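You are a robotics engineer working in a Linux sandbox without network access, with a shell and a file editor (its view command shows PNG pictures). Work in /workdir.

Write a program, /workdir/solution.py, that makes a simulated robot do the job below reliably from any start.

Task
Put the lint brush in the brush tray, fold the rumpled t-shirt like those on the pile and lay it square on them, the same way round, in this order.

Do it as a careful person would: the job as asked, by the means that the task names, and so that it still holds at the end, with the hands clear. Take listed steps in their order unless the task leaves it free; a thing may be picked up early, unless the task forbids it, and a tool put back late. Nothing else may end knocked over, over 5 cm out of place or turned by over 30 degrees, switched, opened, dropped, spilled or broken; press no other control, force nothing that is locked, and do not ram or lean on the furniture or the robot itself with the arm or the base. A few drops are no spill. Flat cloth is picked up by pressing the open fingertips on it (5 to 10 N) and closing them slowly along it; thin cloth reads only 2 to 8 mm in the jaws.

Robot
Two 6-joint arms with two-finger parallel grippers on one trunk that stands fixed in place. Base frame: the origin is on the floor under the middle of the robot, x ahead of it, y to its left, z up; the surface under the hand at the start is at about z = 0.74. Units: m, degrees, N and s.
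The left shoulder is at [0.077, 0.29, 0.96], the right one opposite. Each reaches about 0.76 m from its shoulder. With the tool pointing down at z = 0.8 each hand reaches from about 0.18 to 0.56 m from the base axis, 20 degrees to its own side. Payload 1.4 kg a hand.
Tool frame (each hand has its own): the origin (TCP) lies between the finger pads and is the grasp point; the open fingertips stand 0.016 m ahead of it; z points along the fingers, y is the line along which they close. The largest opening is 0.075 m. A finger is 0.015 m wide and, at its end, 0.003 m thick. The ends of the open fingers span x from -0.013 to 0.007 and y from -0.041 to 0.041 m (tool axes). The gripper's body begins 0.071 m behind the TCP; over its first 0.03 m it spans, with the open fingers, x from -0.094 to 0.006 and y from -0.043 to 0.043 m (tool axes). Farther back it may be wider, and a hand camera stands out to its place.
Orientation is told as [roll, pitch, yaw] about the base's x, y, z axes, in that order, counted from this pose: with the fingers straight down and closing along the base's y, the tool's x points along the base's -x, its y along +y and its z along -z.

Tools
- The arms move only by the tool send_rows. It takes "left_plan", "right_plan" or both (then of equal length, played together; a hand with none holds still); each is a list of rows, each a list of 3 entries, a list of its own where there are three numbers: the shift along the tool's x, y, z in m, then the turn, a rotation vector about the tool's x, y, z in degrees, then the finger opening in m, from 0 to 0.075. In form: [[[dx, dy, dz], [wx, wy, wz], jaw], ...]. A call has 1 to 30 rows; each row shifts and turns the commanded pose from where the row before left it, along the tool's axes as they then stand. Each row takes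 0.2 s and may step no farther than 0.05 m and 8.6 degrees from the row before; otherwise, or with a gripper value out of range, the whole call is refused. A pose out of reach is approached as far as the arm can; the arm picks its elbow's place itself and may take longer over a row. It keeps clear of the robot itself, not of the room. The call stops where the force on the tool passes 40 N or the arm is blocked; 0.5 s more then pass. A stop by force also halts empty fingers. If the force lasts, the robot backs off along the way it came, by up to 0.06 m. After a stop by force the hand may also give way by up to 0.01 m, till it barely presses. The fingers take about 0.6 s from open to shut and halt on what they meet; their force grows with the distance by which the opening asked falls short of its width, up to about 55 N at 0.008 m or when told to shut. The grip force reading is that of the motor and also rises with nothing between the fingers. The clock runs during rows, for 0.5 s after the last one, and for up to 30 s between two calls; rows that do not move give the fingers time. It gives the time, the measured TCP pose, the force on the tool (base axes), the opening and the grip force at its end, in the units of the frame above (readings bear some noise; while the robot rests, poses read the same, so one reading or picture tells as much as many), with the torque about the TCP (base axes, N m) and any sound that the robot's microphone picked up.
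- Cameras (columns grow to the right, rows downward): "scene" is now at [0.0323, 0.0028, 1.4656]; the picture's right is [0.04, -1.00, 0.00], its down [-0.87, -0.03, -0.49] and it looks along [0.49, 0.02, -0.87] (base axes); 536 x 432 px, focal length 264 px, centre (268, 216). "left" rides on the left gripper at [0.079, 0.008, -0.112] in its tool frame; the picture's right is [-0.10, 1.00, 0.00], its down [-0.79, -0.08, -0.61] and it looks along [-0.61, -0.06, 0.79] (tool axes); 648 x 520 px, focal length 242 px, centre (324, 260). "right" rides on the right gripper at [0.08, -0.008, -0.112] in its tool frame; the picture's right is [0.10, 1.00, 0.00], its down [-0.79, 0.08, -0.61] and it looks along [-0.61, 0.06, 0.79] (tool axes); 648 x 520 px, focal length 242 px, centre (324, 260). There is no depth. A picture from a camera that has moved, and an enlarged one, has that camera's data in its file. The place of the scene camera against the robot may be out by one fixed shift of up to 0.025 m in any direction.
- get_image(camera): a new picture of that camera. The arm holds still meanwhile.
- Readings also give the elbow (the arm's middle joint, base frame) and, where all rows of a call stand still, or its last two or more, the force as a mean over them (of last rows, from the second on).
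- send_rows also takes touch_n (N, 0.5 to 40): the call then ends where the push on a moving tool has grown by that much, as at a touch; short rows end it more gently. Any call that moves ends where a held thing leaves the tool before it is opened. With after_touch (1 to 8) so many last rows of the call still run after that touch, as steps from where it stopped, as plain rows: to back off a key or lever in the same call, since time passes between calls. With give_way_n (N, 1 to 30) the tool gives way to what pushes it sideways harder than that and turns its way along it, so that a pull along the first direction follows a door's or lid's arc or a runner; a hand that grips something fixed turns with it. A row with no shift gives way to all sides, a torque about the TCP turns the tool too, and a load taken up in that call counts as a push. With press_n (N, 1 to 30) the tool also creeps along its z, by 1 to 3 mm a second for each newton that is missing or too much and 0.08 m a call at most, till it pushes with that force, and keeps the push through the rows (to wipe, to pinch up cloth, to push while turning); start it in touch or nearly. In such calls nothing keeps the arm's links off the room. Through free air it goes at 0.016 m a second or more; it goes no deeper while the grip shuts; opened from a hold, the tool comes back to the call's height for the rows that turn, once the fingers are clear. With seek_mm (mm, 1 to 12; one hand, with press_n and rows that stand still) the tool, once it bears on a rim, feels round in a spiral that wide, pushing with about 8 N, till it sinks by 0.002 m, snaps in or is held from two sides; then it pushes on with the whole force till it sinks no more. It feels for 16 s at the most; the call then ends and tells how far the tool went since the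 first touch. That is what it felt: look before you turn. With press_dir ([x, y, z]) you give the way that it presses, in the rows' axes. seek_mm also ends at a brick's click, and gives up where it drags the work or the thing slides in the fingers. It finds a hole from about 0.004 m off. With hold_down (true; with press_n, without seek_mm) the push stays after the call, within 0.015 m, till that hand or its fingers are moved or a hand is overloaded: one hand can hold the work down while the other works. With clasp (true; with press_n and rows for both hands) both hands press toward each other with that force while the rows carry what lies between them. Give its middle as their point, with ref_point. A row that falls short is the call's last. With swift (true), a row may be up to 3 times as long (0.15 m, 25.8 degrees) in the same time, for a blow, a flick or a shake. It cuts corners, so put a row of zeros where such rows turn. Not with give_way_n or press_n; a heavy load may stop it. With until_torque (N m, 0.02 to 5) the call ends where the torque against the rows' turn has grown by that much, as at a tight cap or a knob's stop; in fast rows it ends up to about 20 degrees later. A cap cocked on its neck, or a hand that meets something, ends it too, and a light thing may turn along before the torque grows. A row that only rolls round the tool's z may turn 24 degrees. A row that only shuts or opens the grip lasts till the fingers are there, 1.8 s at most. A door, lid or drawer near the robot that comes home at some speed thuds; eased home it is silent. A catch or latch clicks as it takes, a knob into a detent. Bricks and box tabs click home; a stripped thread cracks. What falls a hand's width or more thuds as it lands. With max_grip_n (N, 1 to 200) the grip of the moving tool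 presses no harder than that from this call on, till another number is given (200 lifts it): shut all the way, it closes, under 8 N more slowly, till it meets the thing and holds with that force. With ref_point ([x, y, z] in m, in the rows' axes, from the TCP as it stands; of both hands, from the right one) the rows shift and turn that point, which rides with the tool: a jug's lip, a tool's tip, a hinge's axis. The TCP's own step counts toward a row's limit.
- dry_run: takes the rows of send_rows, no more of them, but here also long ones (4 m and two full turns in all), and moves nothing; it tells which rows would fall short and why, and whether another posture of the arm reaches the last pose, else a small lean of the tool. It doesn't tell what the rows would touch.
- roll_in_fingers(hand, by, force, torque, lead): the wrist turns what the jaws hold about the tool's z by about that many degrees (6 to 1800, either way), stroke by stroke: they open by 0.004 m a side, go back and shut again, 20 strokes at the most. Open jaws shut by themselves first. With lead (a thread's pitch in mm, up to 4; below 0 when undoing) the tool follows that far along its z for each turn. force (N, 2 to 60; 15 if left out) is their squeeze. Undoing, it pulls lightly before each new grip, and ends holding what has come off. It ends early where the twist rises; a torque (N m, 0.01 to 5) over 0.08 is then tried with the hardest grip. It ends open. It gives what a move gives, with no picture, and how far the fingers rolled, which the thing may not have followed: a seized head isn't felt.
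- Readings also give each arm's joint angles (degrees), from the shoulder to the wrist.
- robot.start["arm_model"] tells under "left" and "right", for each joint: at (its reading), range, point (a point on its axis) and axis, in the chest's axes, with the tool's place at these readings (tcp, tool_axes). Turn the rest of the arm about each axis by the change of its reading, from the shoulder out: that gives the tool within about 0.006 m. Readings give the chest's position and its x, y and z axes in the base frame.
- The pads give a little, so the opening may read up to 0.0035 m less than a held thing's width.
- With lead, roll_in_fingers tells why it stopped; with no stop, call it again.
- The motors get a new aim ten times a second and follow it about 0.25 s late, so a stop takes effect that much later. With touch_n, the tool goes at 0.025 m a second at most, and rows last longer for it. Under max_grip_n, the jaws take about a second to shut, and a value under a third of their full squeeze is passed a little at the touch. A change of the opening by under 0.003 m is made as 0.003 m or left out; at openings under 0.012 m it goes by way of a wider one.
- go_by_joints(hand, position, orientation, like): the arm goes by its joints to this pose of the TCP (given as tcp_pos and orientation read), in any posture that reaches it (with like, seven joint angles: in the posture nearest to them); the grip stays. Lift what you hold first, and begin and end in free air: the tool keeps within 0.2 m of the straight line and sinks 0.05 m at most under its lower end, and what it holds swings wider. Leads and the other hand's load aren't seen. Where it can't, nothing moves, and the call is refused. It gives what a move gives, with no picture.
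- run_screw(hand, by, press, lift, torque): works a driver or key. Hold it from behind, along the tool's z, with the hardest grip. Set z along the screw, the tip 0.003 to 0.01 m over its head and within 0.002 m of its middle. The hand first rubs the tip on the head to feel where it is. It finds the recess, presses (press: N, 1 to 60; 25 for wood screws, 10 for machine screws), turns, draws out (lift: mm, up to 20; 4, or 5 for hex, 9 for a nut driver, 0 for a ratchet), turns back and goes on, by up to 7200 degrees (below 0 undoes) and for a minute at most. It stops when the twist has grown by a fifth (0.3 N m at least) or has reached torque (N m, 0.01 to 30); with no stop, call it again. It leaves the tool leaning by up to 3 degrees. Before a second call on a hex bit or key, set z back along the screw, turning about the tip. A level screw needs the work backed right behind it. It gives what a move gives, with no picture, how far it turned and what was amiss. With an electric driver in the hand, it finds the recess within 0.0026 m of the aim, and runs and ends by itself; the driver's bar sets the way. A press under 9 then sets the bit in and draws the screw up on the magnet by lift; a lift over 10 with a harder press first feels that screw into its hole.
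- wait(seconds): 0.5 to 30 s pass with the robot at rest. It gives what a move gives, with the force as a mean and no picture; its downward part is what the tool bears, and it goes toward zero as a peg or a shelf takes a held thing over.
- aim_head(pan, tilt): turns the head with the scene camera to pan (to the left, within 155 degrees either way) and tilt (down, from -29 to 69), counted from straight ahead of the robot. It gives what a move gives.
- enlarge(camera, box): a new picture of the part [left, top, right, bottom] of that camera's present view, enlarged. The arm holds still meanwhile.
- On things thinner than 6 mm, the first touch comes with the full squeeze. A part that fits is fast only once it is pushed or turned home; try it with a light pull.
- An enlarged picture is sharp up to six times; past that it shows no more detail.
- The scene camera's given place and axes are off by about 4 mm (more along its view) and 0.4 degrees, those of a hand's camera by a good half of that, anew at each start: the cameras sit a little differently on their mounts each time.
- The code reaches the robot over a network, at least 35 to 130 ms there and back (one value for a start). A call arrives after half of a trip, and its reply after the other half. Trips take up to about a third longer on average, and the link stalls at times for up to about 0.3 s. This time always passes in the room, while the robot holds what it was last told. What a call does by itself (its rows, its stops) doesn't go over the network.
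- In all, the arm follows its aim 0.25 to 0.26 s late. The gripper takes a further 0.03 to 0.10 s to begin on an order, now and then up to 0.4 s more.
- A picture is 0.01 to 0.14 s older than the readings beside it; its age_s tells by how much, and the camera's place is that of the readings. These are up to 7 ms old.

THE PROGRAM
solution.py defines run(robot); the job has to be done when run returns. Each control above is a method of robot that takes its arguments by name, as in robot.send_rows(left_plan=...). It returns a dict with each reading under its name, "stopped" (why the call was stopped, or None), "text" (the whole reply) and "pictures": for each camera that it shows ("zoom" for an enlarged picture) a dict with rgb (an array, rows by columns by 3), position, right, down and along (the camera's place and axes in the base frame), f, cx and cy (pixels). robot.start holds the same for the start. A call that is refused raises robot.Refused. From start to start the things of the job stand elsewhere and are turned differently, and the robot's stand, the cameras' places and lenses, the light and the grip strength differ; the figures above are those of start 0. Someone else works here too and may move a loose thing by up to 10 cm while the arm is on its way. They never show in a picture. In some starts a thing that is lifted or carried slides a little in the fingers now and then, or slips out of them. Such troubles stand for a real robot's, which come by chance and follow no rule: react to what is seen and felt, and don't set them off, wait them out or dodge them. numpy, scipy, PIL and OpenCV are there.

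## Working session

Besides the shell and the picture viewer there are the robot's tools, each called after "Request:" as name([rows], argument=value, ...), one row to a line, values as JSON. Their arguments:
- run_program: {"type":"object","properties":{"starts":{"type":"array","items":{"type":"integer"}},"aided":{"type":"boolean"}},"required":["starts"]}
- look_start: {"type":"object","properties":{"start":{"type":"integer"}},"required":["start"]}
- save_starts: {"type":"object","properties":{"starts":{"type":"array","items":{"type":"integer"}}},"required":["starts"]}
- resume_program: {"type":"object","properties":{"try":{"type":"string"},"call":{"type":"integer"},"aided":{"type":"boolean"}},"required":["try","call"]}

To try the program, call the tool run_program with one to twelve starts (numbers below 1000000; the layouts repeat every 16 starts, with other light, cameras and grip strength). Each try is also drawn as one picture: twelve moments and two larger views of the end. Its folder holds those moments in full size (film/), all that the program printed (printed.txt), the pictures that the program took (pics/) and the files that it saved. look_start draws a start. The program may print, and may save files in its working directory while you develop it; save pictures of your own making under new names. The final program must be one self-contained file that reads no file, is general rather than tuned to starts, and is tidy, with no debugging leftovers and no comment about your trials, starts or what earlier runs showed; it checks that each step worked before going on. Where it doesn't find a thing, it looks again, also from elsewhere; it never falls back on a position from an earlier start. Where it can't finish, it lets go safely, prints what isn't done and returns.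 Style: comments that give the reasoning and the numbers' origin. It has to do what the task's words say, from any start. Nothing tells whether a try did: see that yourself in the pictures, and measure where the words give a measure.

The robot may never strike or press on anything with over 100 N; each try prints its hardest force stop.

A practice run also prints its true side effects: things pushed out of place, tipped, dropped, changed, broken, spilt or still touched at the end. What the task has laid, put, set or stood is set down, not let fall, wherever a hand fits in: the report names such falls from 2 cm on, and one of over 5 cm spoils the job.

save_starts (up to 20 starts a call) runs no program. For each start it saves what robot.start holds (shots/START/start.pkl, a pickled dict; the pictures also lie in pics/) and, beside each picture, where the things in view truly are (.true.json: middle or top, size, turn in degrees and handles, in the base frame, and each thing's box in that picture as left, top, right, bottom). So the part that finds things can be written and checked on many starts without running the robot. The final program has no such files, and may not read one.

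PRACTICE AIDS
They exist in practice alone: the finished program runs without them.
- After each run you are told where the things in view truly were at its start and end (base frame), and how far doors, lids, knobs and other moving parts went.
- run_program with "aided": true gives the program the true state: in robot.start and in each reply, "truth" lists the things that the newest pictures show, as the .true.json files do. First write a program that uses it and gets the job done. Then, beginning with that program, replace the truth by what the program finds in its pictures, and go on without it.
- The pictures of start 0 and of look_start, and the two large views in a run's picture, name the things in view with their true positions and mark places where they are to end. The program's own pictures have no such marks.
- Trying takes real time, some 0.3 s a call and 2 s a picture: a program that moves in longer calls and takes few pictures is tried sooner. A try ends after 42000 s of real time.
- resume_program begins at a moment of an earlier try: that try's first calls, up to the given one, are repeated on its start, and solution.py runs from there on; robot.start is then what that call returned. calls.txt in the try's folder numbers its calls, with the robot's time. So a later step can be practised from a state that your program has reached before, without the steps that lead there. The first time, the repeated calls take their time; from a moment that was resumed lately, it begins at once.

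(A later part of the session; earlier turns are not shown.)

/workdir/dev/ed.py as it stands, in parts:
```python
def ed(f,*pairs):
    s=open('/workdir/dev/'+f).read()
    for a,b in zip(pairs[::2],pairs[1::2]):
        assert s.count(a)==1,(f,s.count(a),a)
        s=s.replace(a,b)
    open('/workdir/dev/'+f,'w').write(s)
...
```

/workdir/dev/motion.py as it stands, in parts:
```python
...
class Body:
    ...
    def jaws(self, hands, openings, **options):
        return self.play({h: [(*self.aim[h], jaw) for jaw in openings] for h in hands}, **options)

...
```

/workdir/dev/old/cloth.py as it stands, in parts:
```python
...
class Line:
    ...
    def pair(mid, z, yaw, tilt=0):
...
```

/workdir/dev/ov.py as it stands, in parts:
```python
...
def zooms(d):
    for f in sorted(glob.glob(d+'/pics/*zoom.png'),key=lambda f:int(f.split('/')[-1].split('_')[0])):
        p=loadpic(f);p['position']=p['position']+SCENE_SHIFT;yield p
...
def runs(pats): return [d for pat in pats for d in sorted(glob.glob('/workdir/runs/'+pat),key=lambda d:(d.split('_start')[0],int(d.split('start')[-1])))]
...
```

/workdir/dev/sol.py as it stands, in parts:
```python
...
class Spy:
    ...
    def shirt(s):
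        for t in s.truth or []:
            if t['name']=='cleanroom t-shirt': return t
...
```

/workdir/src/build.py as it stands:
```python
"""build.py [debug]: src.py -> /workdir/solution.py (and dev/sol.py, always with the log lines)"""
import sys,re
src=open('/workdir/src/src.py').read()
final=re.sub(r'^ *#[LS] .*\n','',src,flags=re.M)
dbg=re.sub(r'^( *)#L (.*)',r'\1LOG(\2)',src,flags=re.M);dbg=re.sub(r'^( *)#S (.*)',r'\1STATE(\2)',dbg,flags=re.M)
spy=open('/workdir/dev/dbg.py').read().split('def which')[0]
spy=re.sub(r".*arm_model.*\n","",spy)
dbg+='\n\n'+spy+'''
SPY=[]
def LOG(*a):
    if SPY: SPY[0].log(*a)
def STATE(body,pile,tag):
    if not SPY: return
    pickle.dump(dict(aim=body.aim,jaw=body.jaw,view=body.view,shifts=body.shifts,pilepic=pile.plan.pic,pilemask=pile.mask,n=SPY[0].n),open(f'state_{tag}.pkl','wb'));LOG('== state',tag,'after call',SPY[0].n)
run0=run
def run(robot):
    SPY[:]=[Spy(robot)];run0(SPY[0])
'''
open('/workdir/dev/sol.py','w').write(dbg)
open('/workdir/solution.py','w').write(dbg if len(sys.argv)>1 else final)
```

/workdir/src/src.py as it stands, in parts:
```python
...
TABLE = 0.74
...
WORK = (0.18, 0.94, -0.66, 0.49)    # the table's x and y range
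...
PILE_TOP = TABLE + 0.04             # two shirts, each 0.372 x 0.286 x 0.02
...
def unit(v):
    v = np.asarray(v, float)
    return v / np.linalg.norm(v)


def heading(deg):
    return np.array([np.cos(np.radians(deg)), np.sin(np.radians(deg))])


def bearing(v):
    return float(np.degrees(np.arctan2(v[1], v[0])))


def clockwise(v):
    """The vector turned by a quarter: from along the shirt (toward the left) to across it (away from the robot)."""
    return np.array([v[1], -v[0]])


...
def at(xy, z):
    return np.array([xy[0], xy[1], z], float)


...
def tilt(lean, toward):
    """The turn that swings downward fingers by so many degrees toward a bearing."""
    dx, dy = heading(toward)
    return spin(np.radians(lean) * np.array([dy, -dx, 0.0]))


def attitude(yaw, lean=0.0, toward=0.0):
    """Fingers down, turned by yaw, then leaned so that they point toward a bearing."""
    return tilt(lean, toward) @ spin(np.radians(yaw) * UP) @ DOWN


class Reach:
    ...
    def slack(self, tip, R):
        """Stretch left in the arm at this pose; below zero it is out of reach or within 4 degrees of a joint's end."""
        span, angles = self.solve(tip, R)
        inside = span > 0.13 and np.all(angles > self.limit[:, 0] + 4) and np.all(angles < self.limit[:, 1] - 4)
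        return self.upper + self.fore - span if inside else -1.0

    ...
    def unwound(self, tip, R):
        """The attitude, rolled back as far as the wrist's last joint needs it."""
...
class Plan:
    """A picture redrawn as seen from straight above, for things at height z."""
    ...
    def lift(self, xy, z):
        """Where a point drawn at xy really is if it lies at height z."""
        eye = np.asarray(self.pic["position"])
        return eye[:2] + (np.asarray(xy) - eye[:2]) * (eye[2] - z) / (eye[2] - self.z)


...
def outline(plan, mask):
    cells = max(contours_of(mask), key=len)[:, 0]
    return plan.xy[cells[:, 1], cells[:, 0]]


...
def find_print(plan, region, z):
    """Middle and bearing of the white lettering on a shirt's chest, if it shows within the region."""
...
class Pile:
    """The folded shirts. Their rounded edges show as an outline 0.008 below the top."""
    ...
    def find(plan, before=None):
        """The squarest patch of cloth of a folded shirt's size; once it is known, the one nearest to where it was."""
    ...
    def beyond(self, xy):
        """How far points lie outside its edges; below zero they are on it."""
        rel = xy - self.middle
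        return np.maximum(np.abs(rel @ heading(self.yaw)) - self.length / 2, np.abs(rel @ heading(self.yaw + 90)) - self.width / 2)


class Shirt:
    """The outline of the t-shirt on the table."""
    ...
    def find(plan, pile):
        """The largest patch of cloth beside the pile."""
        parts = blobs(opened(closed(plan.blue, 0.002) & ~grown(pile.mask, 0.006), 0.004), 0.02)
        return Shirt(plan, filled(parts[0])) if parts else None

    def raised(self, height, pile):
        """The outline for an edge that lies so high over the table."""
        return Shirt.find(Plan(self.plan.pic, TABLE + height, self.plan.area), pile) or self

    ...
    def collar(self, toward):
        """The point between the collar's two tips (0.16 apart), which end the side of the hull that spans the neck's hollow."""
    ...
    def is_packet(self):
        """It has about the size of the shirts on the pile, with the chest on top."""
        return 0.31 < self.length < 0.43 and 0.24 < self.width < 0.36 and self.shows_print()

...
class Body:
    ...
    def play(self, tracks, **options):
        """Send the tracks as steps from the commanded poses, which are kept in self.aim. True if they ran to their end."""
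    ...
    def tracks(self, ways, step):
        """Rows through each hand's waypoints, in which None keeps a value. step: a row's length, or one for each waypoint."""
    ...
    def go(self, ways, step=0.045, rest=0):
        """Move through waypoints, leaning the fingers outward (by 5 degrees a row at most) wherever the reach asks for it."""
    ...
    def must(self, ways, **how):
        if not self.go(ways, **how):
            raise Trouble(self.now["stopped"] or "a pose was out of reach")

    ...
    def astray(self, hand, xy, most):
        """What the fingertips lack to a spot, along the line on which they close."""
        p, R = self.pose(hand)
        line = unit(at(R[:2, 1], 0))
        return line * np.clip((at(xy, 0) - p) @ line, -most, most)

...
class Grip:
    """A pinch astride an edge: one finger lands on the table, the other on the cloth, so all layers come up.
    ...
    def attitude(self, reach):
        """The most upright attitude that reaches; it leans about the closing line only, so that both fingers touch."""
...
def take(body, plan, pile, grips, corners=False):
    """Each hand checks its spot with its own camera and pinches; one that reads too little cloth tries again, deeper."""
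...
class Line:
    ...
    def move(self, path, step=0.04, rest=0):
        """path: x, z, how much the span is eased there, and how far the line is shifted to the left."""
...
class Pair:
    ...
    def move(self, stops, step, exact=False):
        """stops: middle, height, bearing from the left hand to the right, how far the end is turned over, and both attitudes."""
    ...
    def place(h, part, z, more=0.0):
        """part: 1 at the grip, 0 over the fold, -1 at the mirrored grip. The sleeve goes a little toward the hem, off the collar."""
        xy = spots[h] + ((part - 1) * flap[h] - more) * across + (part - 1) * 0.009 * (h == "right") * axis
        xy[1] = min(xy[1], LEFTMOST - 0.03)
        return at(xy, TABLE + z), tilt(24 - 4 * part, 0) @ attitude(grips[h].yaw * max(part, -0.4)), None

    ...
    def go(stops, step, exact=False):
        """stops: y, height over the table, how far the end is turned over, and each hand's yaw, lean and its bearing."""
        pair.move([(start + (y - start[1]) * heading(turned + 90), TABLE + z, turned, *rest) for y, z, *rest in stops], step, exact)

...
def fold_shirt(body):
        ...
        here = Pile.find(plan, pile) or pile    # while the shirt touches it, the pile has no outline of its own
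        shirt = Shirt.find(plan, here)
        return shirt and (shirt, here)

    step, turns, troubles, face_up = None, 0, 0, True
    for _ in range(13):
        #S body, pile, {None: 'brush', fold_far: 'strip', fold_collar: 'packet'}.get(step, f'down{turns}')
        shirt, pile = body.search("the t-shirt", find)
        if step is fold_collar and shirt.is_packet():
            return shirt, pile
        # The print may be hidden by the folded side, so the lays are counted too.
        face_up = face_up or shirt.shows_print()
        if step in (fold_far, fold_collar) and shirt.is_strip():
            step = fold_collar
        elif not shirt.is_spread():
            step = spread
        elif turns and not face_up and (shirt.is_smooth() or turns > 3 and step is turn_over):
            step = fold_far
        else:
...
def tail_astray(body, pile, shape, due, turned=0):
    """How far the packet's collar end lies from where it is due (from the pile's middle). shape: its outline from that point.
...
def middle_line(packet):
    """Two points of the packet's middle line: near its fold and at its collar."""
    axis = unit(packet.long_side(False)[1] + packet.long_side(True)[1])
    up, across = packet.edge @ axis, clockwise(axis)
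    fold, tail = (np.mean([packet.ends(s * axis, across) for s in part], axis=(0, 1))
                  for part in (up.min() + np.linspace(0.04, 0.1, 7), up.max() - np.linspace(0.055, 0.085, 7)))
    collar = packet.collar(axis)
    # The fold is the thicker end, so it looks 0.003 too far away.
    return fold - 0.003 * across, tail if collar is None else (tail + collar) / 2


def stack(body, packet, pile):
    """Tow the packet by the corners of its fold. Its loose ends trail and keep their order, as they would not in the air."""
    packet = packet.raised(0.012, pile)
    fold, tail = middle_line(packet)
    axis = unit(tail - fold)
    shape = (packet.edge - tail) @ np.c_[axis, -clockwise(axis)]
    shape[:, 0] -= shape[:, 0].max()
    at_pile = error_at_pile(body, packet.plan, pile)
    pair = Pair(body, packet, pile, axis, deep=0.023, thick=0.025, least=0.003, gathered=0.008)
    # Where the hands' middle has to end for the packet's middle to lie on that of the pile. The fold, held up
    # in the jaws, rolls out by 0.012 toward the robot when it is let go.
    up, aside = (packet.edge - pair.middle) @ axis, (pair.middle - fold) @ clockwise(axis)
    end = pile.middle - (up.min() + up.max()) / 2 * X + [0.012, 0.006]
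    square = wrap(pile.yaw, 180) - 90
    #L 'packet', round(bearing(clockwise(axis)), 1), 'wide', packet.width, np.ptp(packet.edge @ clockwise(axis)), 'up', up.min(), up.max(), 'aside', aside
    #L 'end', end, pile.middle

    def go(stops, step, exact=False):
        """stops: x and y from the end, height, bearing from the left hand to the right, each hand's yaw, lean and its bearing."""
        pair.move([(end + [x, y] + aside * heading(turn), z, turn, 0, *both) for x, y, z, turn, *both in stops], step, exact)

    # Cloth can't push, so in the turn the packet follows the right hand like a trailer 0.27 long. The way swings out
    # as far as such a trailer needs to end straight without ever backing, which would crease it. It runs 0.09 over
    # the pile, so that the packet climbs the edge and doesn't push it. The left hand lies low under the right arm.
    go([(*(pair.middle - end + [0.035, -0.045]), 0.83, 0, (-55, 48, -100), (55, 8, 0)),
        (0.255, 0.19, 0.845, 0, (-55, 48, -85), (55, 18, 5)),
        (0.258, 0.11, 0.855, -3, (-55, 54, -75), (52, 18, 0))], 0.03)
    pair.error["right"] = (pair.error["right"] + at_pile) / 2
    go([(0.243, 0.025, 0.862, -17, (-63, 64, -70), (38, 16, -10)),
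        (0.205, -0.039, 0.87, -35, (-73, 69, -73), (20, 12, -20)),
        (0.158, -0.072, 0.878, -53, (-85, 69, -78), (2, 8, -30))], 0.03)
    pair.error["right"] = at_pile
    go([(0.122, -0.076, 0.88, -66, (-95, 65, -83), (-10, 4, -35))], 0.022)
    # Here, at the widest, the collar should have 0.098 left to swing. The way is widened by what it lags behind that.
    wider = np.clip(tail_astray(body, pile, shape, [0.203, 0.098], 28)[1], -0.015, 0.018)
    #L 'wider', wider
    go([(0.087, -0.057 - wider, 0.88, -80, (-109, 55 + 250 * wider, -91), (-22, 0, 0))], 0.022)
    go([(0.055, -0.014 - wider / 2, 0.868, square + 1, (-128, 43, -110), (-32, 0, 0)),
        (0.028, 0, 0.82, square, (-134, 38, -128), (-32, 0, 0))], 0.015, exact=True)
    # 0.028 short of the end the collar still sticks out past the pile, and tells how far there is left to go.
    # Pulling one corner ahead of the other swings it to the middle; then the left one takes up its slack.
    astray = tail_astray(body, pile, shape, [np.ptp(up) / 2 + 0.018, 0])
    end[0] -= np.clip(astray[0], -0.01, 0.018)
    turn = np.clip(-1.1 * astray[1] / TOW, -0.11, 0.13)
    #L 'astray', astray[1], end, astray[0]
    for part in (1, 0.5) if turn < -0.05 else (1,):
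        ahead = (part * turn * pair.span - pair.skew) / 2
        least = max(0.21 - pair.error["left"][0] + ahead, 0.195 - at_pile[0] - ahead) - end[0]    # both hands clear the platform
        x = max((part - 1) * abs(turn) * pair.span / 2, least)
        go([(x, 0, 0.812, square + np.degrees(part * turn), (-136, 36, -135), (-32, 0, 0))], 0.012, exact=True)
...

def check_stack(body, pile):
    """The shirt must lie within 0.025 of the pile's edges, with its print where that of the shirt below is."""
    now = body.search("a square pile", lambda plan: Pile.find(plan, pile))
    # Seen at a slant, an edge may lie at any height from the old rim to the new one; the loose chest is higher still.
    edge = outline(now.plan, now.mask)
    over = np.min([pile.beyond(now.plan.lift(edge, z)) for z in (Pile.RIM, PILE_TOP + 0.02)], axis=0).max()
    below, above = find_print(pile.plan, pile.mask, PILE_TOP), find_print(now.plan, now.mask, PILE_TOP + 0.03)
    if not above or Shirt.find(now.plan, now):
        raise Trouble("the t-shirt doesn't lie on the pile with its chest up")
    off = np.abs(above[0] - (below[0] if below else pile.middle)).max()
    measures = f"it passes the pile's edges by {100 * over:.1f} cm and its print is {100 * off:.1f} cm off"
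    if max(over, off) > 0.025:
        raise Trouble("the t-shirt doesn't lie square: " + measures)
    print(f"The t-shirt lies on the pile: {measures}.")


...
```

```bash
cd /workdir/dev; cat ov.py; python3 ov.py '072*'; cat ed.py; nproc; for r in ../runs/072*; do echo $r; grep -hE "wider|astray|hem shows|^.*'end'|end " $r/log.txt | cut -c1-160; cat $r/printed.txt | tail -3; done
```

```text
"""ov.py pattern... : per run a column: last lay, strip, packet, end (with the pile's box); needs no log"""
import sys,glob
from top import loadpic
from sol import *
def zooms(d):
    for f in sorted(glob.glob(d+'/pics/*zoom.png'),key=lambda f:int(f.split('/')[-1].split('_')[0])):
        p=loadpic(f);p['position']=p['position']+SCENE_SHIFT;yield p
def show(p,z,area,res,pile=None):
    Plan.CELL=res;pl=Plan(p,z,area);im=pl.rgb[...,::-1]/255.;im=np.clip(255*(im/np.percentile(im,99))**.85,0,255).astype(np.uint8).copy()
    if pile:
        a,b=heading(pile.yaw),heading(pile.yaw+90)
        for m,c in((0,(0,255,255)),(.025,(0,0,255)),(-.025,(0,0,255))):
            q=np.array([pl.cell(pile.middle+s*(pile.length/2+m)*a+t*(pile.width/2+m)*b)[::-1] for s,t in((1,1),(1,-1),(-1,-1),(-1,1))])
            cv2.polylines(im,[np.round(q).astype(np.int32)],True,c,1)
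    Plan.CELL=.002;return im
def runs(pats): return [d for pat in pats for d in sorted(glob.glob('/workdir/runs/'+pat),key=lambda d:(d.split('_start')[0],int(d.split('start')[-1])))]
if __name__=='__main__':
    cols=[];W=256
    for d in runs(sys.argv[1:]):
        Z=list(zooms(d));pile=Pile.find(Plan(Z[0],.745,WORK));r=.76/W
        ims=[show(Z[-9],.745,(.19,.76,-.27,.49),r),show(Z[-7],.745,(.19,.58,-.27,.49),r),show(Z[-4],.752,(.19,.59,-.23,.27),.5/W),show(Z[-1],.79,(.14,.6,-.6,-.2),.4/W,pile)]
        cv2.putText(ims[0],d.split('/')[-1],(2,12),0,.45,(0,0,0),1);cols.append(np.vstack(ims))
    cv2.imwrite('/workdir/view/a.png',np.hstack(cols))
def ed(f,*pairs):
    s=open('/workdir/dev/'+f).read()
    for a,b in zip(pairs[::2],pairs[1::2]):
        assert s.count(a)==1,(f,s.count(a),a)
        s=s.replace(a,b)
    open('/workdir/dev/'+f,'w').write(s)
def cut(f,a,b,new=''):
    s=open('/workdir/dev/'+f).read();i=s.index(a);j=s.index(b,i) if b else len(s)
    open('/workdir/dev/'+f,'w').write(s[:i]+new+s[j:])
2
../runs/072_start60
top -0.399 end 0.204 0.042339230676526986 drift 0.014
hem shows 0.01475848998036211 0.01475848998036211
end [ 0.23276644 -0.39341406] [ 0.36335934 -0.39941406]
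wider -0.015
astray -0.03899999999999999 [ 0.22876644 -0.39341406] 0.0040000000000000036
#205 send_rows {'left_plan': 13, 'right_plan': 13} t=360.8 real=3386 !!left hand out of reach, approached as far as the arm can: row 13 (row 13: joint 4 at its 
The t-shirt lies on the pile: it passes the pile's edges by 0.6 cm and its print is 1.1 cm off.
../runs/072_start61
top -0.395 end 0.204 0.04893135094154686 drift -0.005994249420241419
hem shows -0.015463930164018438 -0.015463930164018438
end [ 0.23166756 -0.39232779] [ 0.36985437 -0.39832779]
wider -0.0029999999999999957
astray -0.005999999999999998 [ 0.23566756 -0.39232779] -0.004
Stopped: the t-shirt doesn't lie square: it passes the pile's edges by 1.3 cm and its print is 2.6 cm off. Not done: lay it square on the pile.
../runs/072_start62
top -0.399 end 0.204 0.04425608807452284 drift -0.005245050994596945
hem shows 0.0172950914989701 0.0172950914989701
end [ 0.23267257 -0.38544403] [ 0.36701752 -0.39144403]
wider -0.015
astray -0.015 [ 0.22867257 -0.38544403] 0.0040000000000000036
The t-shirt lies on the pile: it passes the pile's edges by 1.9 cm and its print is 0.5 cm off.
../runs/072_start63
top -0.4 end 0.204 0.060599466306837414 drift -0.0137069576586367
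hem shows -0.008153204334316877 -0.008153204334316877
end [ 0.21323583 -0.39341241] [ 0.35182294 -0.39941241]
wider -0.005999999999999998
astray -0.0029999999999999957 [ 0.21323583 -0.39341241] 0.0
The t-shirt lies on the pile: it passes the pile's edges by 1.0 cm and its print is 2.1 cm off.
../runs/072_start64
top -0.398 end 0.204 0.03712350288399289 drift 0.008556782589345098
hem shows 0.0129550950661102 0.0129550950661102
end [ 0.24413066 -0.38947229] [ 0.37077423 -0.39547229]
wider -0.015
astray -0.033 [ 0.23613066 -0.38947229] 0.008
The t-shirt lies on the pile: it passes the pile's edges by 0.5 cm and its print is 0.4 cm off.
../runs/072_start65
top -0.391 end 0.204 0.04142632555469181 drift -0.01083251771786982
hem shows -0.00943039265378151 -0.00943039265378151
end [ 0.23080441 -0.38668091] [ 0.3660072  -0.39268091]
wider -0.015
astray 0.0 [ 0.22280441 -0.38668091] 0.008
The t-shirt lies on the pile: it passes the pile's edges by -0.0 cm and its print is 0.7 cm off.
```

View /workdir/view/a.png

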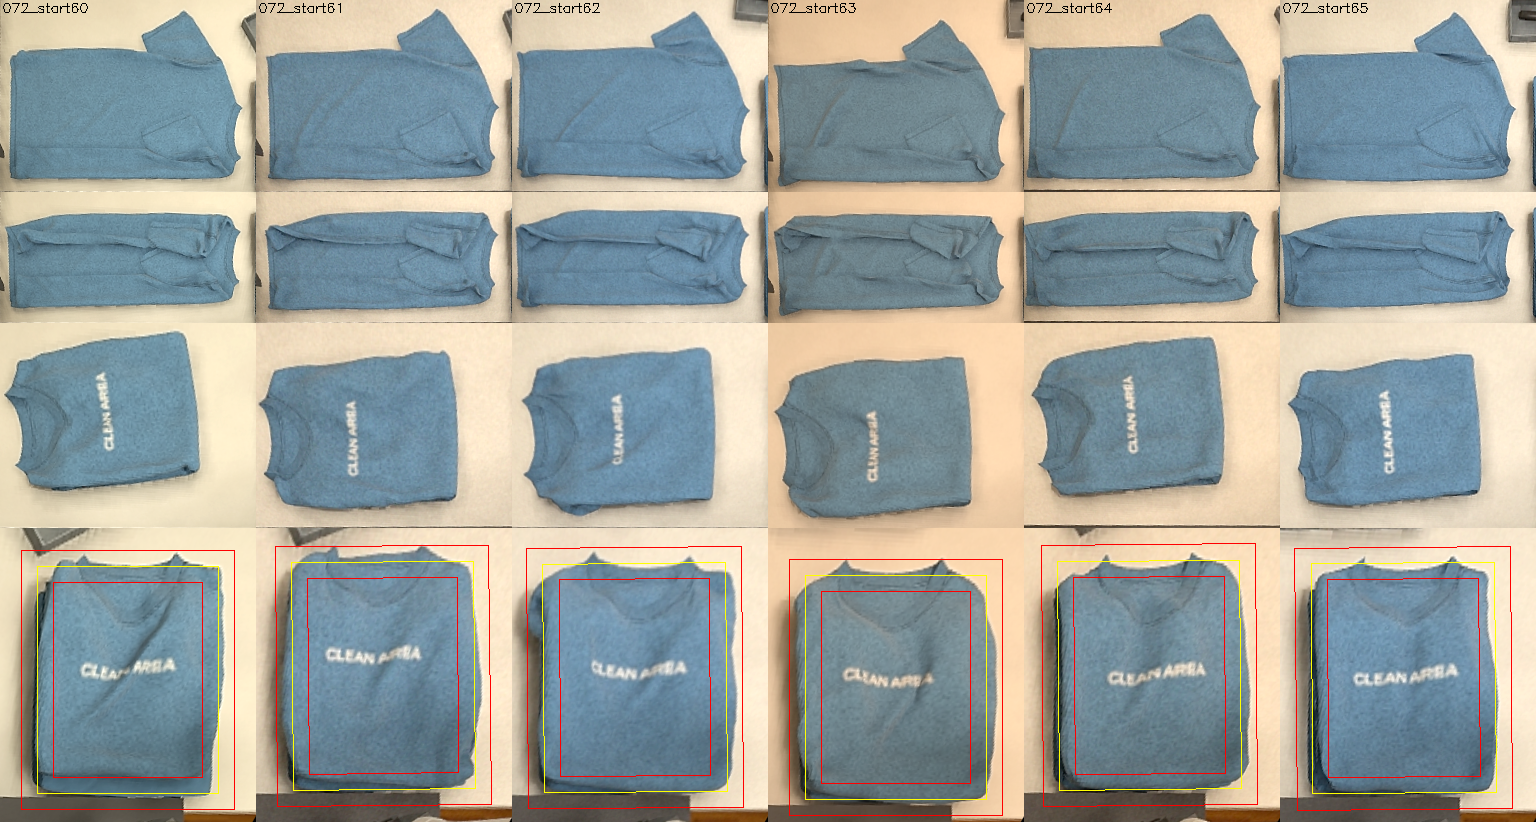

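```bash
cd /workdir/dev; cat tw.py; cat > /tmp/k5.py <<'E'
import sys
from ov import *
class B:
    def __init__(s,p): s.p=p
    def look(s,area): return Plan(s.p,TABLE+.005,area)
for d in runs(sys.argv[1:]):
    Z=list(zooms(d));pile=Pile.find(Plan(Z[0],.745,WORK))
    pl=Plan(Z[-4],.745,WORK);pile=Pile.find(pl,pile) or pile
    packet=Shirt.find(pl,pile).raised(.012,pile)
    fold,tail=middle_line(packet);axis=unit(tail-fold)
    shape=(packet.edge-tail)@np.c_[axis,-clockwise(axis)];shape[:,0]-=shape[:,0].max()
    a=tail_astray(B(Z[-3]),pile,shape,[.203,.098],28)
    L=np.ptp(packet.edge@axis)
    b=tail_astray(B(Z[-2]),pile,shape,[L/2+.018,0])
    print(d[-7:],'pile',pile.middle.round(3),round(pile.yaw,1),'packet',fold.round(3),round(bearing(axis)-90,1),'L %.3f W %.3f'%(L,np.ptp(packet.edge@clockwise(axis))),'wide',a.round(3),'last',b.round(3))
E
PYTHONPATH=. python3 /tmp/k5.py '072*'; python3 tw.py '072*'
```

```text
import sys
from ov import *
cols=[]
for d in runs(sys.argv[1:]):
    Z=list(zooms(d));pile=Pile.find(Plan(Z[0],.745,WORK))
    cols.append(np.vstack([show(z,.79,(.16,.68,-.62,-.14),.48/256,pile) for z in Z[-3:-1]]))
cv2.imwrite('/workdir/view/b.png',np.hstack(cols))Traceback (most recent call last):
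  File "/tmp/k5.py", line 2, in <module>
    from ov import *
  File "/tmp/ov.py", line 2, in <module>
    from core import *
  File "/workdir/dev/core.py", line 1, in <module>
    import cv2
ModuleNotFoundError: No module named 'cv2'
```

View /workdir/view/b.png

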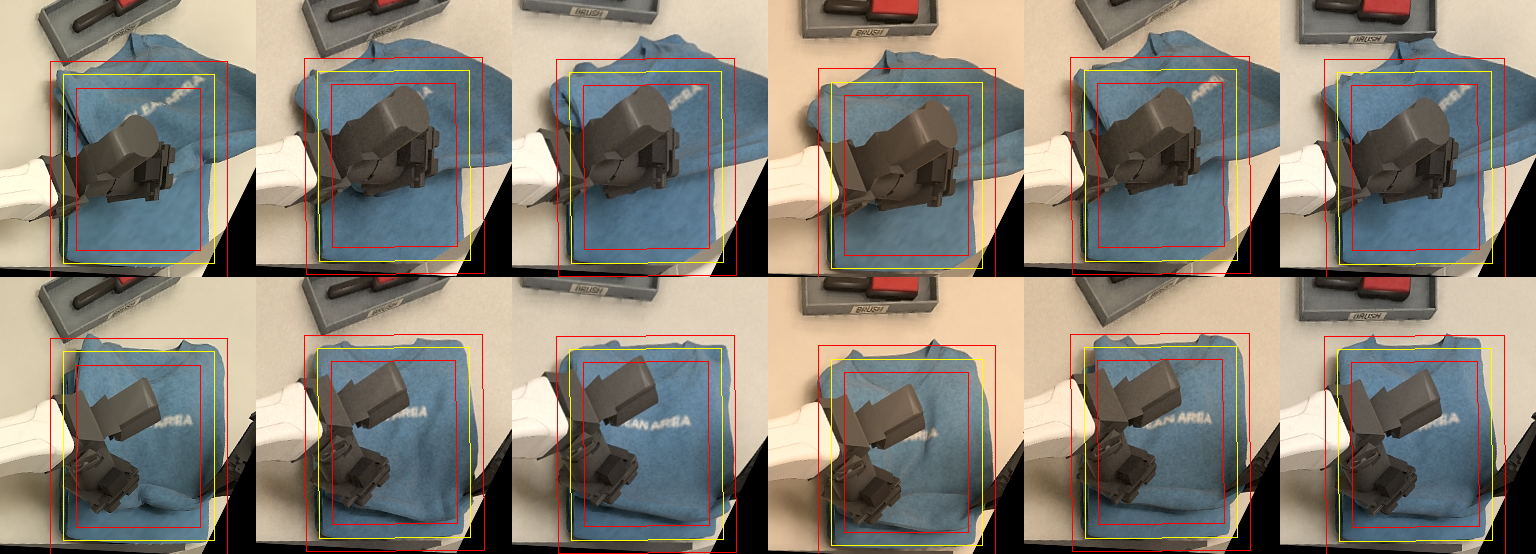

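```bash
cd /workdir/dev; cp /tmp/k5.py k5.py; python3 k5.py '072*'; cat ../runs/072_start61/printed.txt | tail -5; ls ../runs/072_start61
```

```text
start60 pile [ 0.363 -0.399] 0.0 packet [ 0.424 -0.043] 8.1 L 0.365 W 0.285 wide [ 0.016 -0.021] last [ 0.004 -0.039]
start61 pile [ 0.37  -0.398] 0.5 packet [ 0.384 -0.054] 3.9 L 0.380 W 0.297 wide [ 0.004 -0.003] last [-0.004 -0.006]
start62 pile [ 0.367 -0.391] 0.4 packet [ 0.386 -0.057] 4.3 L 0.375 W 0.308 wide [ 0.016 -0.018] last [ 0.004 -0.015]
start63 pile [ 0.352 -0.399] 0.0 packet [ 0.373 -0.057] 4.6 L 0.374 W 0.302 wide [-0.004 -0.006] last [ 0.    -0.003]
start64 pile [ 0.371 -0.395] 0.4 packet [ 0.413 -0.048] 6.1 L 0.364 W 0.289 wide [ 0.016 -0.024] last [ 0.008 -0.033]
start65 pile [ 0.366 -0.393] 0.5 packet [ 0.385 -0.05 ] 4.3 L 0.365 W 0.278 wide [ 0.004 -0.015] last [0.008 0.   ]
Stopped: the t-shirt doesn't lie square: it passes the pile's edges by 1.3 cm and its print is 2.6 cm off. Not done: lay it square on the pile.
calls.txt
film
film.png
log.txt
pics
printed.txt
solution.py
state_brush.pkl
state_done.pkl
state_down0.pkl
state_down1.pkl
state_down2.pkl
state_packet.pkl
state_strip.pkl
```

```bash
cd /workdir/dev; cat > k6.py <<'E'
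import sys
from ov import *
for d in runs(sys.argv[1:]):
  try:
    Z=list(zooms(d));pile=Pile.find(Plan(Z[0],.745,WORK))
    k=-4 if d.split('/')[-1]>'072' else -3
    for k in (-4,-3,-5):
        pl=Plan(Z[k],.745,WORK);p2=Pile.find(pl,pile) or pile
        packet=Shirt.find(pl,p2)
        if packet and packet.is_packet(): break
    pile=p2;packet=packet.raised(.012,pile)
    fold,tail=middle_line(packet);axis=unit(tail-fold)
    up=(packet.edge-fold)@axis;mid=fold+(up.min()+up.max())/2*axis
    w=find_print(packet.plan,packet.mask,TABLE+.025)[0]-mid
    rel=np.array([w@axis,-w@clockwise(axis)])
    now=Pile.find(Plan(Z[-1],.745,WORK),pile)
    above=find_print(now.plan,now.mask,PILE_TOP+.025)[0]-pile.middle
    below=find_print(pile.plan,pile.mask,PILE_TOP)[0]-pile.middle
    edge = outline(now.plan, now.mask)
    over = np.min([pile.beyond(now.plan.lift(edge, z)) for z in (Pile.RIM, PILE_TOP + 0.02)], axis=0).max()
    print(d[-11:],'rel',rel.round(3),'above',above.round(3),'below',below.round(3),'off',(above-rel).round(3),'over %.3f'%over)
  except Exception as e: print(d,e)
E
python3 k6.py '067*' '072*'
```

```text
067_start54 rel [ 0.007 -0.019] above [ 0.001 -0.002] below [-0.004  0.006] off [-0.006  0.016] over 0.019
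067_start55 rel [ 0.007 -0.002] above [0.005 0.019] below [-0.004  0.012] off [-0.002  0.021] over 0.034
067_start56 rel [ 0.003 -0.014] above [0.006 0.008] below [-0.005  0.008] off [0.003 0.022] over 0.024
067_start57 rel [ 0.009 -0.005] above [0.    0.017] below [-0.004  0.002] off [-0.009  0.021] over 0.048
067_start58 rel [-0.001  0.006] above [-0.003  0.037] below [-0.004  0.016] off [-0.002  0.031] over 0.050
067_start59 rel [ 0.013 -0.025] above [0.01  0.013] below [-0.004  0.004] off [-0.004  0.038] over 0.008
072_start60 rel [-0.005 -0.002] above [0.009 0.009] below [-0.005  0.002] off [0.013 0.011] over 0.006
072_start61 rel [0.017 0.015] above [0.024 0.024] below [-0.004  0.002] off [0.007 0.008] over 0.013
072_start62 rel [0.003 0.001] above [0.004 0.002] below [-0.004  0.001] off [0.001 0.001] over 0.019
072_start63 rel [0.007 0.02 ] above [0.005 0.021] below [-0.006  0.003] off [-0.002  0.002] over 0.010
072_start64 rel [-0.003 -0.002] above [-0.006 -0.001] below [-0.005  0.002] off [-0.004  0.001] over 0.005
072_start65 rel [-0.002  0.006] above [-0.004  0.005] below [-0.005  0.001] off [-0.002 -0.001] over -0.000
```

```bash
cd /workdir/dev; cat > /tmp/e.py <<'E'
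from ed import *
ed('../src/src.py',
'''    # the pile, so that the packet climbs the edge and doesn't push it. The left hand lies low under the right arm.
''','''    # the pile, so that the packet climbs the edge and doesn't push it. The left hand lies low under the right arm.
    # A collar that starts farther out has less of a turn to make, and needs that much less of a swing.
    swing = 0.07 - np.clip(0.7 * (tail[0] - pile.middle[0]), -0.008, 0.012)
''',
'''        (0.205, -0.039, 0.87,''','''        (0.205, 0.037 - swing, 0.87,''',
'''        (0.158, -0.072, 0.878,''','''        (0.158, 0.004 - swing, 0.878,''',
'''    go([(0.122, -0.076, 0.88,''','''    go([(0.122, -swing, 0.88,''',
'''28)[1], -0.015, 0.018)
    #L 'wider', wider
    go([(0.087, -0.057 - wider,''','''28)[1], -0.018, 0.02)
    #L 'wider', wider
    go([(0.087, -0.055 - wider,''',
'''[0.012, 0.006]''','''[0.012, 0.005]''',
'''np.ptp(up) / 2 + 0.018''','''np.ptp(up) / 2 + 0.016''',
'''    packet = packet.raised(0.012, pile)
    fold, tail''','''    fold, tail''',
'''        if step is fold_collar and shirt.is_packet():
            return shirt, pile
''','''        if step is fold_collar:
            packet = shirt.raised(0.012, pile)      # its rounded edges show at half its thickness
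            if packet.is_packet():
                return packet, pile
''',
'''def check_stack(body, pile):
    """The shirt must lie within 0.025 of the pile's edges, with its print where that of the shirt below is."""
''','''def check_stack(body, packet, pile):
    """The shirt must lie within 0.025 of the pile's edges. Inside them it shows no outline, so its print tells its place."""
''',
'''    below, above = find_print(pile.plan, pile.mask, PILE_TOP), find_print(now.plan, now.mask, PILE_TOP + 0.03)
    if not above or Shirt.find(now.plan, now):
''','''    words = find_print(now.plan, now.mask, PILE_TOP + 0.025)
    if not words or Shirt.find(now.plan, now):
''',
'''    off = np.abs(above[0] - (below[0] if below else pile.middle)).max()
    measures = f"it passes the pile's edges by {100 * over:.1f} cm and its print is {100 * off:.1f} cm off"
''','''    fold, tail = middle_line(packet)
    axis = unit(tail - fold)
    up = (packet.edge - fold) @ axis
    to_print = find_print(packet.plan, packet.mask, TABLE + 0.025)[0] - fold - (up.min() + up.max()) / 2 * axis
    off = np.abs(words[0] - to_print @ np.c_[axis, -clockwise(axis)] - pile.middle).max()
    measures = f"it passes the pile's edges by {100 * max(over, 0):.1f} cm and its middle is {100 * off:.1f} cm off"
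''',
'''        check_stack(body, pile)''','''        check_stack(body, packet, pile)''')
E
PYTHONPATH=. python3 /tmp/e.py; cd ..; awk 'length>128{print FILENAME": "FNR": "length": "$0}' src/src.py | grep -v '#L'
```

```text
src/src.py: 318: 130:     """Middle and bearing of the shallow grey tray (about 0.27 x 0.13 with its walls), which is darker than the table round it."""
src/src.py: 370: 131:         return np.maximum(np.abs(rel @ heading(self.yaw)) - self.length / 2, np.abs(rel @ heading(self.yaw + 90)) - self.width / 2)
src/src.py: 597: 131:         return self.play(self.tracks({h: [(self.aim[h][0] + shift, None, jaws and jaws[h])] for h, shift in shifts.items()}, step))
src/src.py: 725: 132:             lead = {h: miss.get(h, 0) + 0.01 * at(unit(goals[h] - first[h]), 0) + self.astray(h, goals[h], 0.03) / 3 for h in goals}
src/src.py: 748: 130:         """Open, brush the edge that stood in the jaws flat by the given sweep, and draw back (off the wall, for a hand at it)."""
src/src.py: 766: 133:     """Fingers across the handle. The right hand takes it leaned, as it has to be at the far tray, so the brush lands nearly flat."""
src/src.py: 940: 132:         options = [reach.unwound(at(xy, TABLE), tilt(self.dip, bearing(self.inward)) @ attitude(self.yaw, outward * lean, self.yaw))
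src/src.py: 942: 130:         return max(options, key=lambda R: min(reach.slack(at(xy, TABLE + 0.05), R) - 0.014, reach.slack(at(xy, TABLE), R) - 0.008,
src/src.py: 1067: 132:             grips[h] = Grip(corner, inward, turned + angle - 90, deep, 2 * deep + 0.016, dip=4, sweep=0.008, least=least, lean=lean)
src/src.py: 1082: 129:         """stops: middle, height, bearing from the left hand to the right, how far the end is turned over, and both attitudes."""
src/src.py: 1085: 131:             half = (at(self.span * heading(turn), 0) + self.skew * at(heading(over)[0] * heading(turn - 90), heading(over)[1])) / 2
src/src.py: 1104: 135:         """The stops still ahead. The left hand passes between the right upper arm and the platform: it leans away from what it met."""
src/src.py: 1136: 136:     body.must({"left": (np.array([0.38, 0.3, 0.95]), attitude(15), None), "right": (np.array([0.56, -0.14, 0.97]), attitude(10), None)})
src/src.py: 1150: 131:     take(body, shirt.plan, pile, {"left": Grip(hem, -far.axis, min(turned, 0) - 14, 0.033, 0.07, dip=4, sweep=0.013, least=0.0029),
src/src.py: 1185: 133:         """part: 1 at the grip, 0 over the fold, -1 at the mirrored grip. The sleeve goes a little toward the hem, off the collar."""
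src/src.py: 1212: 131:     """By how much the hem's near corner shows beside the chest that is held over it, told from the print in the chest's middle."""
src/src.py: 1241: 132:         pair.move([(start + (y - start[1]) * heading(turned + 90), TABLE + z, turned, *rest) for y, z, *rest in stops], step, exact)
src/src.py: 1388: 130:         """stops: x and y from the end, height, bearing from the left hand to the right, each hand's yaw, lean and its bearing."""
src/src.py: 1419: 129:         least = max(0.21 - pair.error["left"][0] + ahead, 0.195 - at_pile[0] - ahead) - end[0]    # both hands clear the platform
src/src.py: 1424: 137:     body.go({"left": (np.array([0.3, -0.08, 0.95]), attitude(-80), None), "right": (np.array([0.25, -0.54, 0.96]), attitude(-30), None)})
```

```bash
cd /workdir/dev; cat > /tmp/e.py <<'E'
from ed import *
ed('../src/src.py',
'''"""Middle and bearing of the shallow grey tray (about 0.27 x 0.13 with its walls), which is darker than the table round it."""''',
'''"""Middle and bearing of the shallow grey tray (0.27 x 0.13 with its walls), which is darker than the table round it."""''',
'''        return np.maximum(np.abs(rel @ heading(self.yaw)) - self.length / 2, np.abs(rel @ heading(self.yaw + 90)) - self.width / 2)''',
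'''        return np.maximum(np.abs(rel @ heading(self.yaw)) - self.length / 2,
                          np.abs(rel @ heading(self.yaw + 90)) - self.width / 2)''',
'''        return self.play(self.tracks({h: [(self.aim[h][0] + shift, None, jaws and jaws[h])] for h, shift in shifts.items()}, step))''',
'''        ways = {h: [(self.aim[h][0] + shift, None, jaws and jaws[h])] for h, shift in shifts.items()}
        return self.play(self.tracks(ways, step))''',
'''            lead = {h: miss.get(h, 0) + 0.01 * at(unit(goals[h] - first[h]), 0) + self.astray(h, goals[h], 0.03) / 3 for h in goals}''',
'''            lead = {h: miss.get(h, 0) + 0.01 * at(unit(goal - first[h]), 0) + self.astray(h, goal, 0.03) / 3
                    for h, goal in goals.items()}''',
'''"""Open, brush the edge that stood in the jaws flat by the given sweep, and draw back (off the wall, for a hand at it)."""''',
'''"""Open, sweep the edge that stood in the jaws flat, and draw back (away from the wall, for a hand that is at it)."""''',
'''"""Fingers across the handle. The right hand takes it leaned, as it has to be at the far tray, so the brush lands nearly flat."""''',
'''"""Fingers across the handle. The right hand takes it leaned, as it must be at the far tray, so the brush lands flat."""''',
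'''        options = [reach.unwound(at(xy, TABLE), tilt(self.dip, bearing(self.inward)) @ attitude(self.yaw, outward * lean, self.yaw))
''','''        dipped = tilt(self.dip, bearing(self.inward))
        options = [reach.unwound(at(xy, TABLE), dipped @ attitude(self.yaw, outward * lean, self.yaw))
''',
'''        return max(options, key=lambda R: min(reach.slack(at(xy, TABLE + 0.05), R) - 0.014, reach.slack(at(xy, TABLE), R) - 0.008,
''','''        return max(options, key=lambda R: min(reach.slack(at(xy, TABLE + 0.05), R) - 0.014,
                                              reach.slack(at(xy, TABLE), R) - 0.008,
''',
'''            grips[h] = Grip(corner, inward, turned + angle - 90, deep, 2 * deep + 0.016, dip=4, sweep=0.008, least=least, lean=lean)''',
'''            grips[h] = Grip(corner, inward, turned + angle - 90, deep, 2 * deep + 0.016,
                            dip=4, sweep=0.008, least=least, lean=lean)''',
'''"""stops: middle, height, bearing from the left hand to the right, how far the end is turned over, and both attitudes."""''',
'''"""stops: middle, height, bearing from the left hand to the right, how far the end is turned over, both attitudes."""''',
'''            half = (at(self.span * heading(turn), 0) + self.skew * at(heading(over)[0] * heading(turn - 90), heading(over)[1])) / 2
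''','''            ahead = at(heading(over)[0] * heading(turn - 90), heading(over)[1])
            half = (at(self.span * heading(turn), 0) + self.skew * ahead) / 2
''',
'''"""The stops still ahead. The left hand passes between the right upper arm and the platform: it leans away from what it met."""''',
'''"""The stops still ahead, with the left hand leaned away from what it met: the right upper arm or the platform."""''',
'''    body.must({"left": (np.array([0.38, 0.3, 0.95]), attitude(15), None), "right": (np.array([0.56, -0.14, 0.97]), attitude(10), None)})''',
'''    body.must({"left": (np.array([0.38, 0.3, 0.95]), attitude(15), None),
               "right": (np.array([0.56, -0.14, 0.97]), attitude(10), None)})''',
'''    take(body, shirt.plan, pile, {"left": Grip(hem, -far.axis, min(turned, 0) - 14, 0.033, 0.07, dip=4, sweep=0.013, least=0.0029),
                                  "right": Grip(shoulder, far.axis, turned + 15, 0.009, 0.046)})
''','''    grips = {"left": Grip(hem, -far.axis, min(turned, 0) - 14, 0.033, 0.07, dip=4, sweep=0.013, least=0.0029),
             "right": Grip(shoulder, far.axis, turned + 15, 0.009, 0.046)}
    take(body, shirt.plan, pile, grips)
''',
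'''"""part: 1 at the grip, 0 over the fold, -1 at the mirrored grip. The sleeve goes a little toward the hem, off the collar."""''',
'''"""part: 1 at the grip, 0 over the fold, -1 at the mirrored grip. The sleeve drifts toward the hem, off the collar."""''',
'''"""By how much the hem's near corner shows beside the chest that is held over it, told from the print in the chest's middle."""''',
'''"""How far the hem's near corner shows beside the chest that is held over it, told from the print in the chest's middle."""''',
'''        pair.move([(start + (y - start[1]) * heading(turned + 90), TABLE + z, turned, *rest) for y, z, *rest in stops], step, exact)''',
'''        along = heading(turned + 90)
        pair.move([(start + (y - start[1]) * along, TABLE + z, turned, *rest) for y, z, *rest in stops], step, exact)''',
'''"""stops: x and y from the end, height, bearing from the left hand to the right, each hand's yaw, lean and its bearing."""''',
'''"""stops: x and y from the end, height, bearing from left hand to right, each hand's yaw, lean and its bearing."""''',
'''- end[0]    # both hands clear the platform''','''- end[0]    # clear of the platform''',
'''    body.go({"left": (np.array([0.3, -0.08, 0.95]), attitude(-80), None), "right": (np.array([0.25, -0.54, 0.96]), attitude(-30), None)})''',
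'''    body.go({"left": (np.array([0.3, -0.08, 0.95]), attitude(-80), None),
             "right": (np.array([0.25, -0.54, 0.96]), attitude(-30), None)})''')
E
PYTHONPATH=. python3 /tmp/e.py; cd ..; python3 src/build.py; awk 'length>128{print FNR": "length": "$0}' solution.py; python3 -m pyflakes solution.py 2>&1 | head; python3 -c "import solution"; grep -n "LOG\|STATE\|#L" solution.py; cat > dev/k7.py <<'E'
import sys
from ov import *
class B:
    def __init__(s,p): s.p=p
    def search(s,n,f): return f(Plan(s.p,TABLE+.005,WORK))
for d in runs(sys.argv[1:]):
    Z=list(zooms(d));pile=Pile.find(Plan(Z[0],.745,WORK))
    pl=Plan(Z[-4],.745,WORK);pile=Pile.find(pl,pile) or pile
    packet=Shirt.find(pl,pile).raised(.012,pile)
    print(packet.is_packet(),end=' ');check_stack(B(Z[-1]),packet,pile)
E
cd dev; python3 k7.py '072*'; sed -n '/^def stack/,/^def check_stack/p' ../solution.py
```

```text
python3.13: No module named pyflakes
True The t-shirt lies on the pile: it passes the pile's edges by 0.6 cm and its middle is 1.3 cm off.
True The t-shirt lies on the pile: it passes the pile's edges by 1.3 cm and its middle is 0.8 cm off.
True The t-shirt lies on the pile: it passes the pile's edges by 1.9 cm and its middle is 0.1 cm off.
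True The t-shirt lies on the pile: it passes the pile's edges by 1.0 cm and its middle is 0.2 cm off.
True The t-shirt lies on the pile: it passes the pile's edges by 0.5 cm and its middle is 0.4 cm off.
True The t-shirt lies on the pile: it passes the pile's edges by 0.0 cm and its middle is 0.2 cm off.
def stack(body, packet, pile):
    """Tow the packet by the corners of its fold. Its loose ends trail and keep their order, as they would not in the air."""
    fold, tail = middle_line(packet)
    axis = unit(tail - fold)
    shape = (packet.edge - tail) @ np.c_[axis, -clockwise(axis)]
    shape[:, 0] -= shape[:, 0].max()
    at_pile = error_at_pile(body, packet.plan, pile)
    pair = Pair(body, packet, pile, axis, deep=0.023, thick=0.025, least=0.003, gathered=0.008)
    # Where the hands' middle has to end for the packet's middle to lie on that of the pile. The fold, held up
    # in the jaws, rolls out by 0.012 toward the robot when it is let go.
    up, aside = (packet.edge - pair.middle) @ axis, (pair.middle - fold) @ clockwise(axis)
    end = pile.middle - (up.min() + up.max()) / 2 * X + [0.012, 0.005]
    square = wrap(pile.yaw, 180) - 90

    def go(stops, step, exact=False):
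        """stops: x and y from the end, height, bearing from left hand to right, each hand's yaw, lean and its bearing."""
        pair.move([(end + [x, y] + aside * heading(turn), z, turn, 0, *both) for x, y, z, turn, *both in stops], step, exact)

    # Cloth can't push, so in the turn the packet follows the right hand like a trailer 0.27 long. The way swings out
    # as far as such a trailer needs to end straight without ever backing, which would crease it. It runs 0.09 over
    # the pile, so that the packet climbs the edge and doesn't push it. The left hand lies low under the right arm.
    # A collar that starts farther out has less of a turn to make, and needs that much less of a swing.
    swing = 0.07 - np.clip(0.7 * (tail[0] - pile.middle[0]), -0.008, 0.012)
    go([(*(pair.middle - end + [0.035, -0.045]), 0.83, 0, (-55, 48, -100), (55, 8, 0)),
        (0.255, 0.19, 0.845, 0, (-55, 48, -85), (55, 18, 5)),
        (0.258, 0.11, 0.855, -3, (-55, 54, -75), (52, 18, 0))], 0.03)
    pair.error["right"] = (pair.error["right"] + at_pile) / 2
    go([(0.243, 0.025, 0.862, -17, (-63, 64, -70), (38, 16, -10)),
        (0.205, 0.037 - swing, 0.87, -35, (-73, 69, -73), (20, 12, -20)),
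        (0.158, 0.004 - swing, 0.878, -53, (-85, 69, -78), (2, 8, -30))], 0.03)
    pair.error["right"] = at_pile
    go([(0.122, -swing, 0.88, -66, (-95, 65, -83), (-10, 4, -35))], 0.022)
    # Here, at the widest, the collar should have 0.098 left to swing. The way is widened by what it lags behind that.
    wider = np.clip(tail_astray(body, pile, shape, [0.203, 0.098], 28)[1], -0.018, 0.02)
    go([(0.087, -0.055 - wider, 0.88, -80, (-109, 55 + 250 * wider, -91), (-22, 0, 0))], 0.022)
    go([(0.055, -0.014 - wider / 2, 0.868, square + 1, (-128, 43, -110), (-32, 0, 0)),
        (0.028, 0, 0.82, square, (-134, 38, -128), (-32, 0, 0))], 0.015, exact=True)
    # 0.028 short of the end the collar still sticks out past the pile, and tells how far there is left to go.
    # Pulling one corner ahead of the other swings it to the middle; then the left one takes up its slack.
    astray = tail_astray(body, pile, shape, [np.ptp(up) / 2 + 0.016, 0])
    end[0] -= np.clip(astray[0], -0.01, 0.018)
    turn = np.clip(-1.1 * astray[1] / TOW, -0.11, 0.13)
    for part in (1, 0.5) if turn < -0.05 else (1,):
        ahead = (part * turn * pair.span - pair.skew) / 2
        least = max(0.21 - pair.error["left"][0] + ahead, 0.195 - at_pile[0] - ahead) - end[0]    # clear of the platform
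        x = max((part - 1) * abs(turn) * pair.span / 2, least)
        go([(x, 0, 0.812, square + np.degrees(part * turn), (-136, 36, -135), (-32, 0, 0))], 0.012, exact=True)
    body.nudge({h: -0.016 * UP for h in HANDS}, 0.013)
    body.release({"left": 0.02 * heading(100), "right": 0.02 * heading(-125)})
    body.go({"left": (np.array([0.3, -0.08, 0.95]), attitude(-80), None),
             "right": (np.array([0.25, -0.54, 0.96]), attitude(-30), None)})
    body.park()


def check_stack(body, packet, pile):
```

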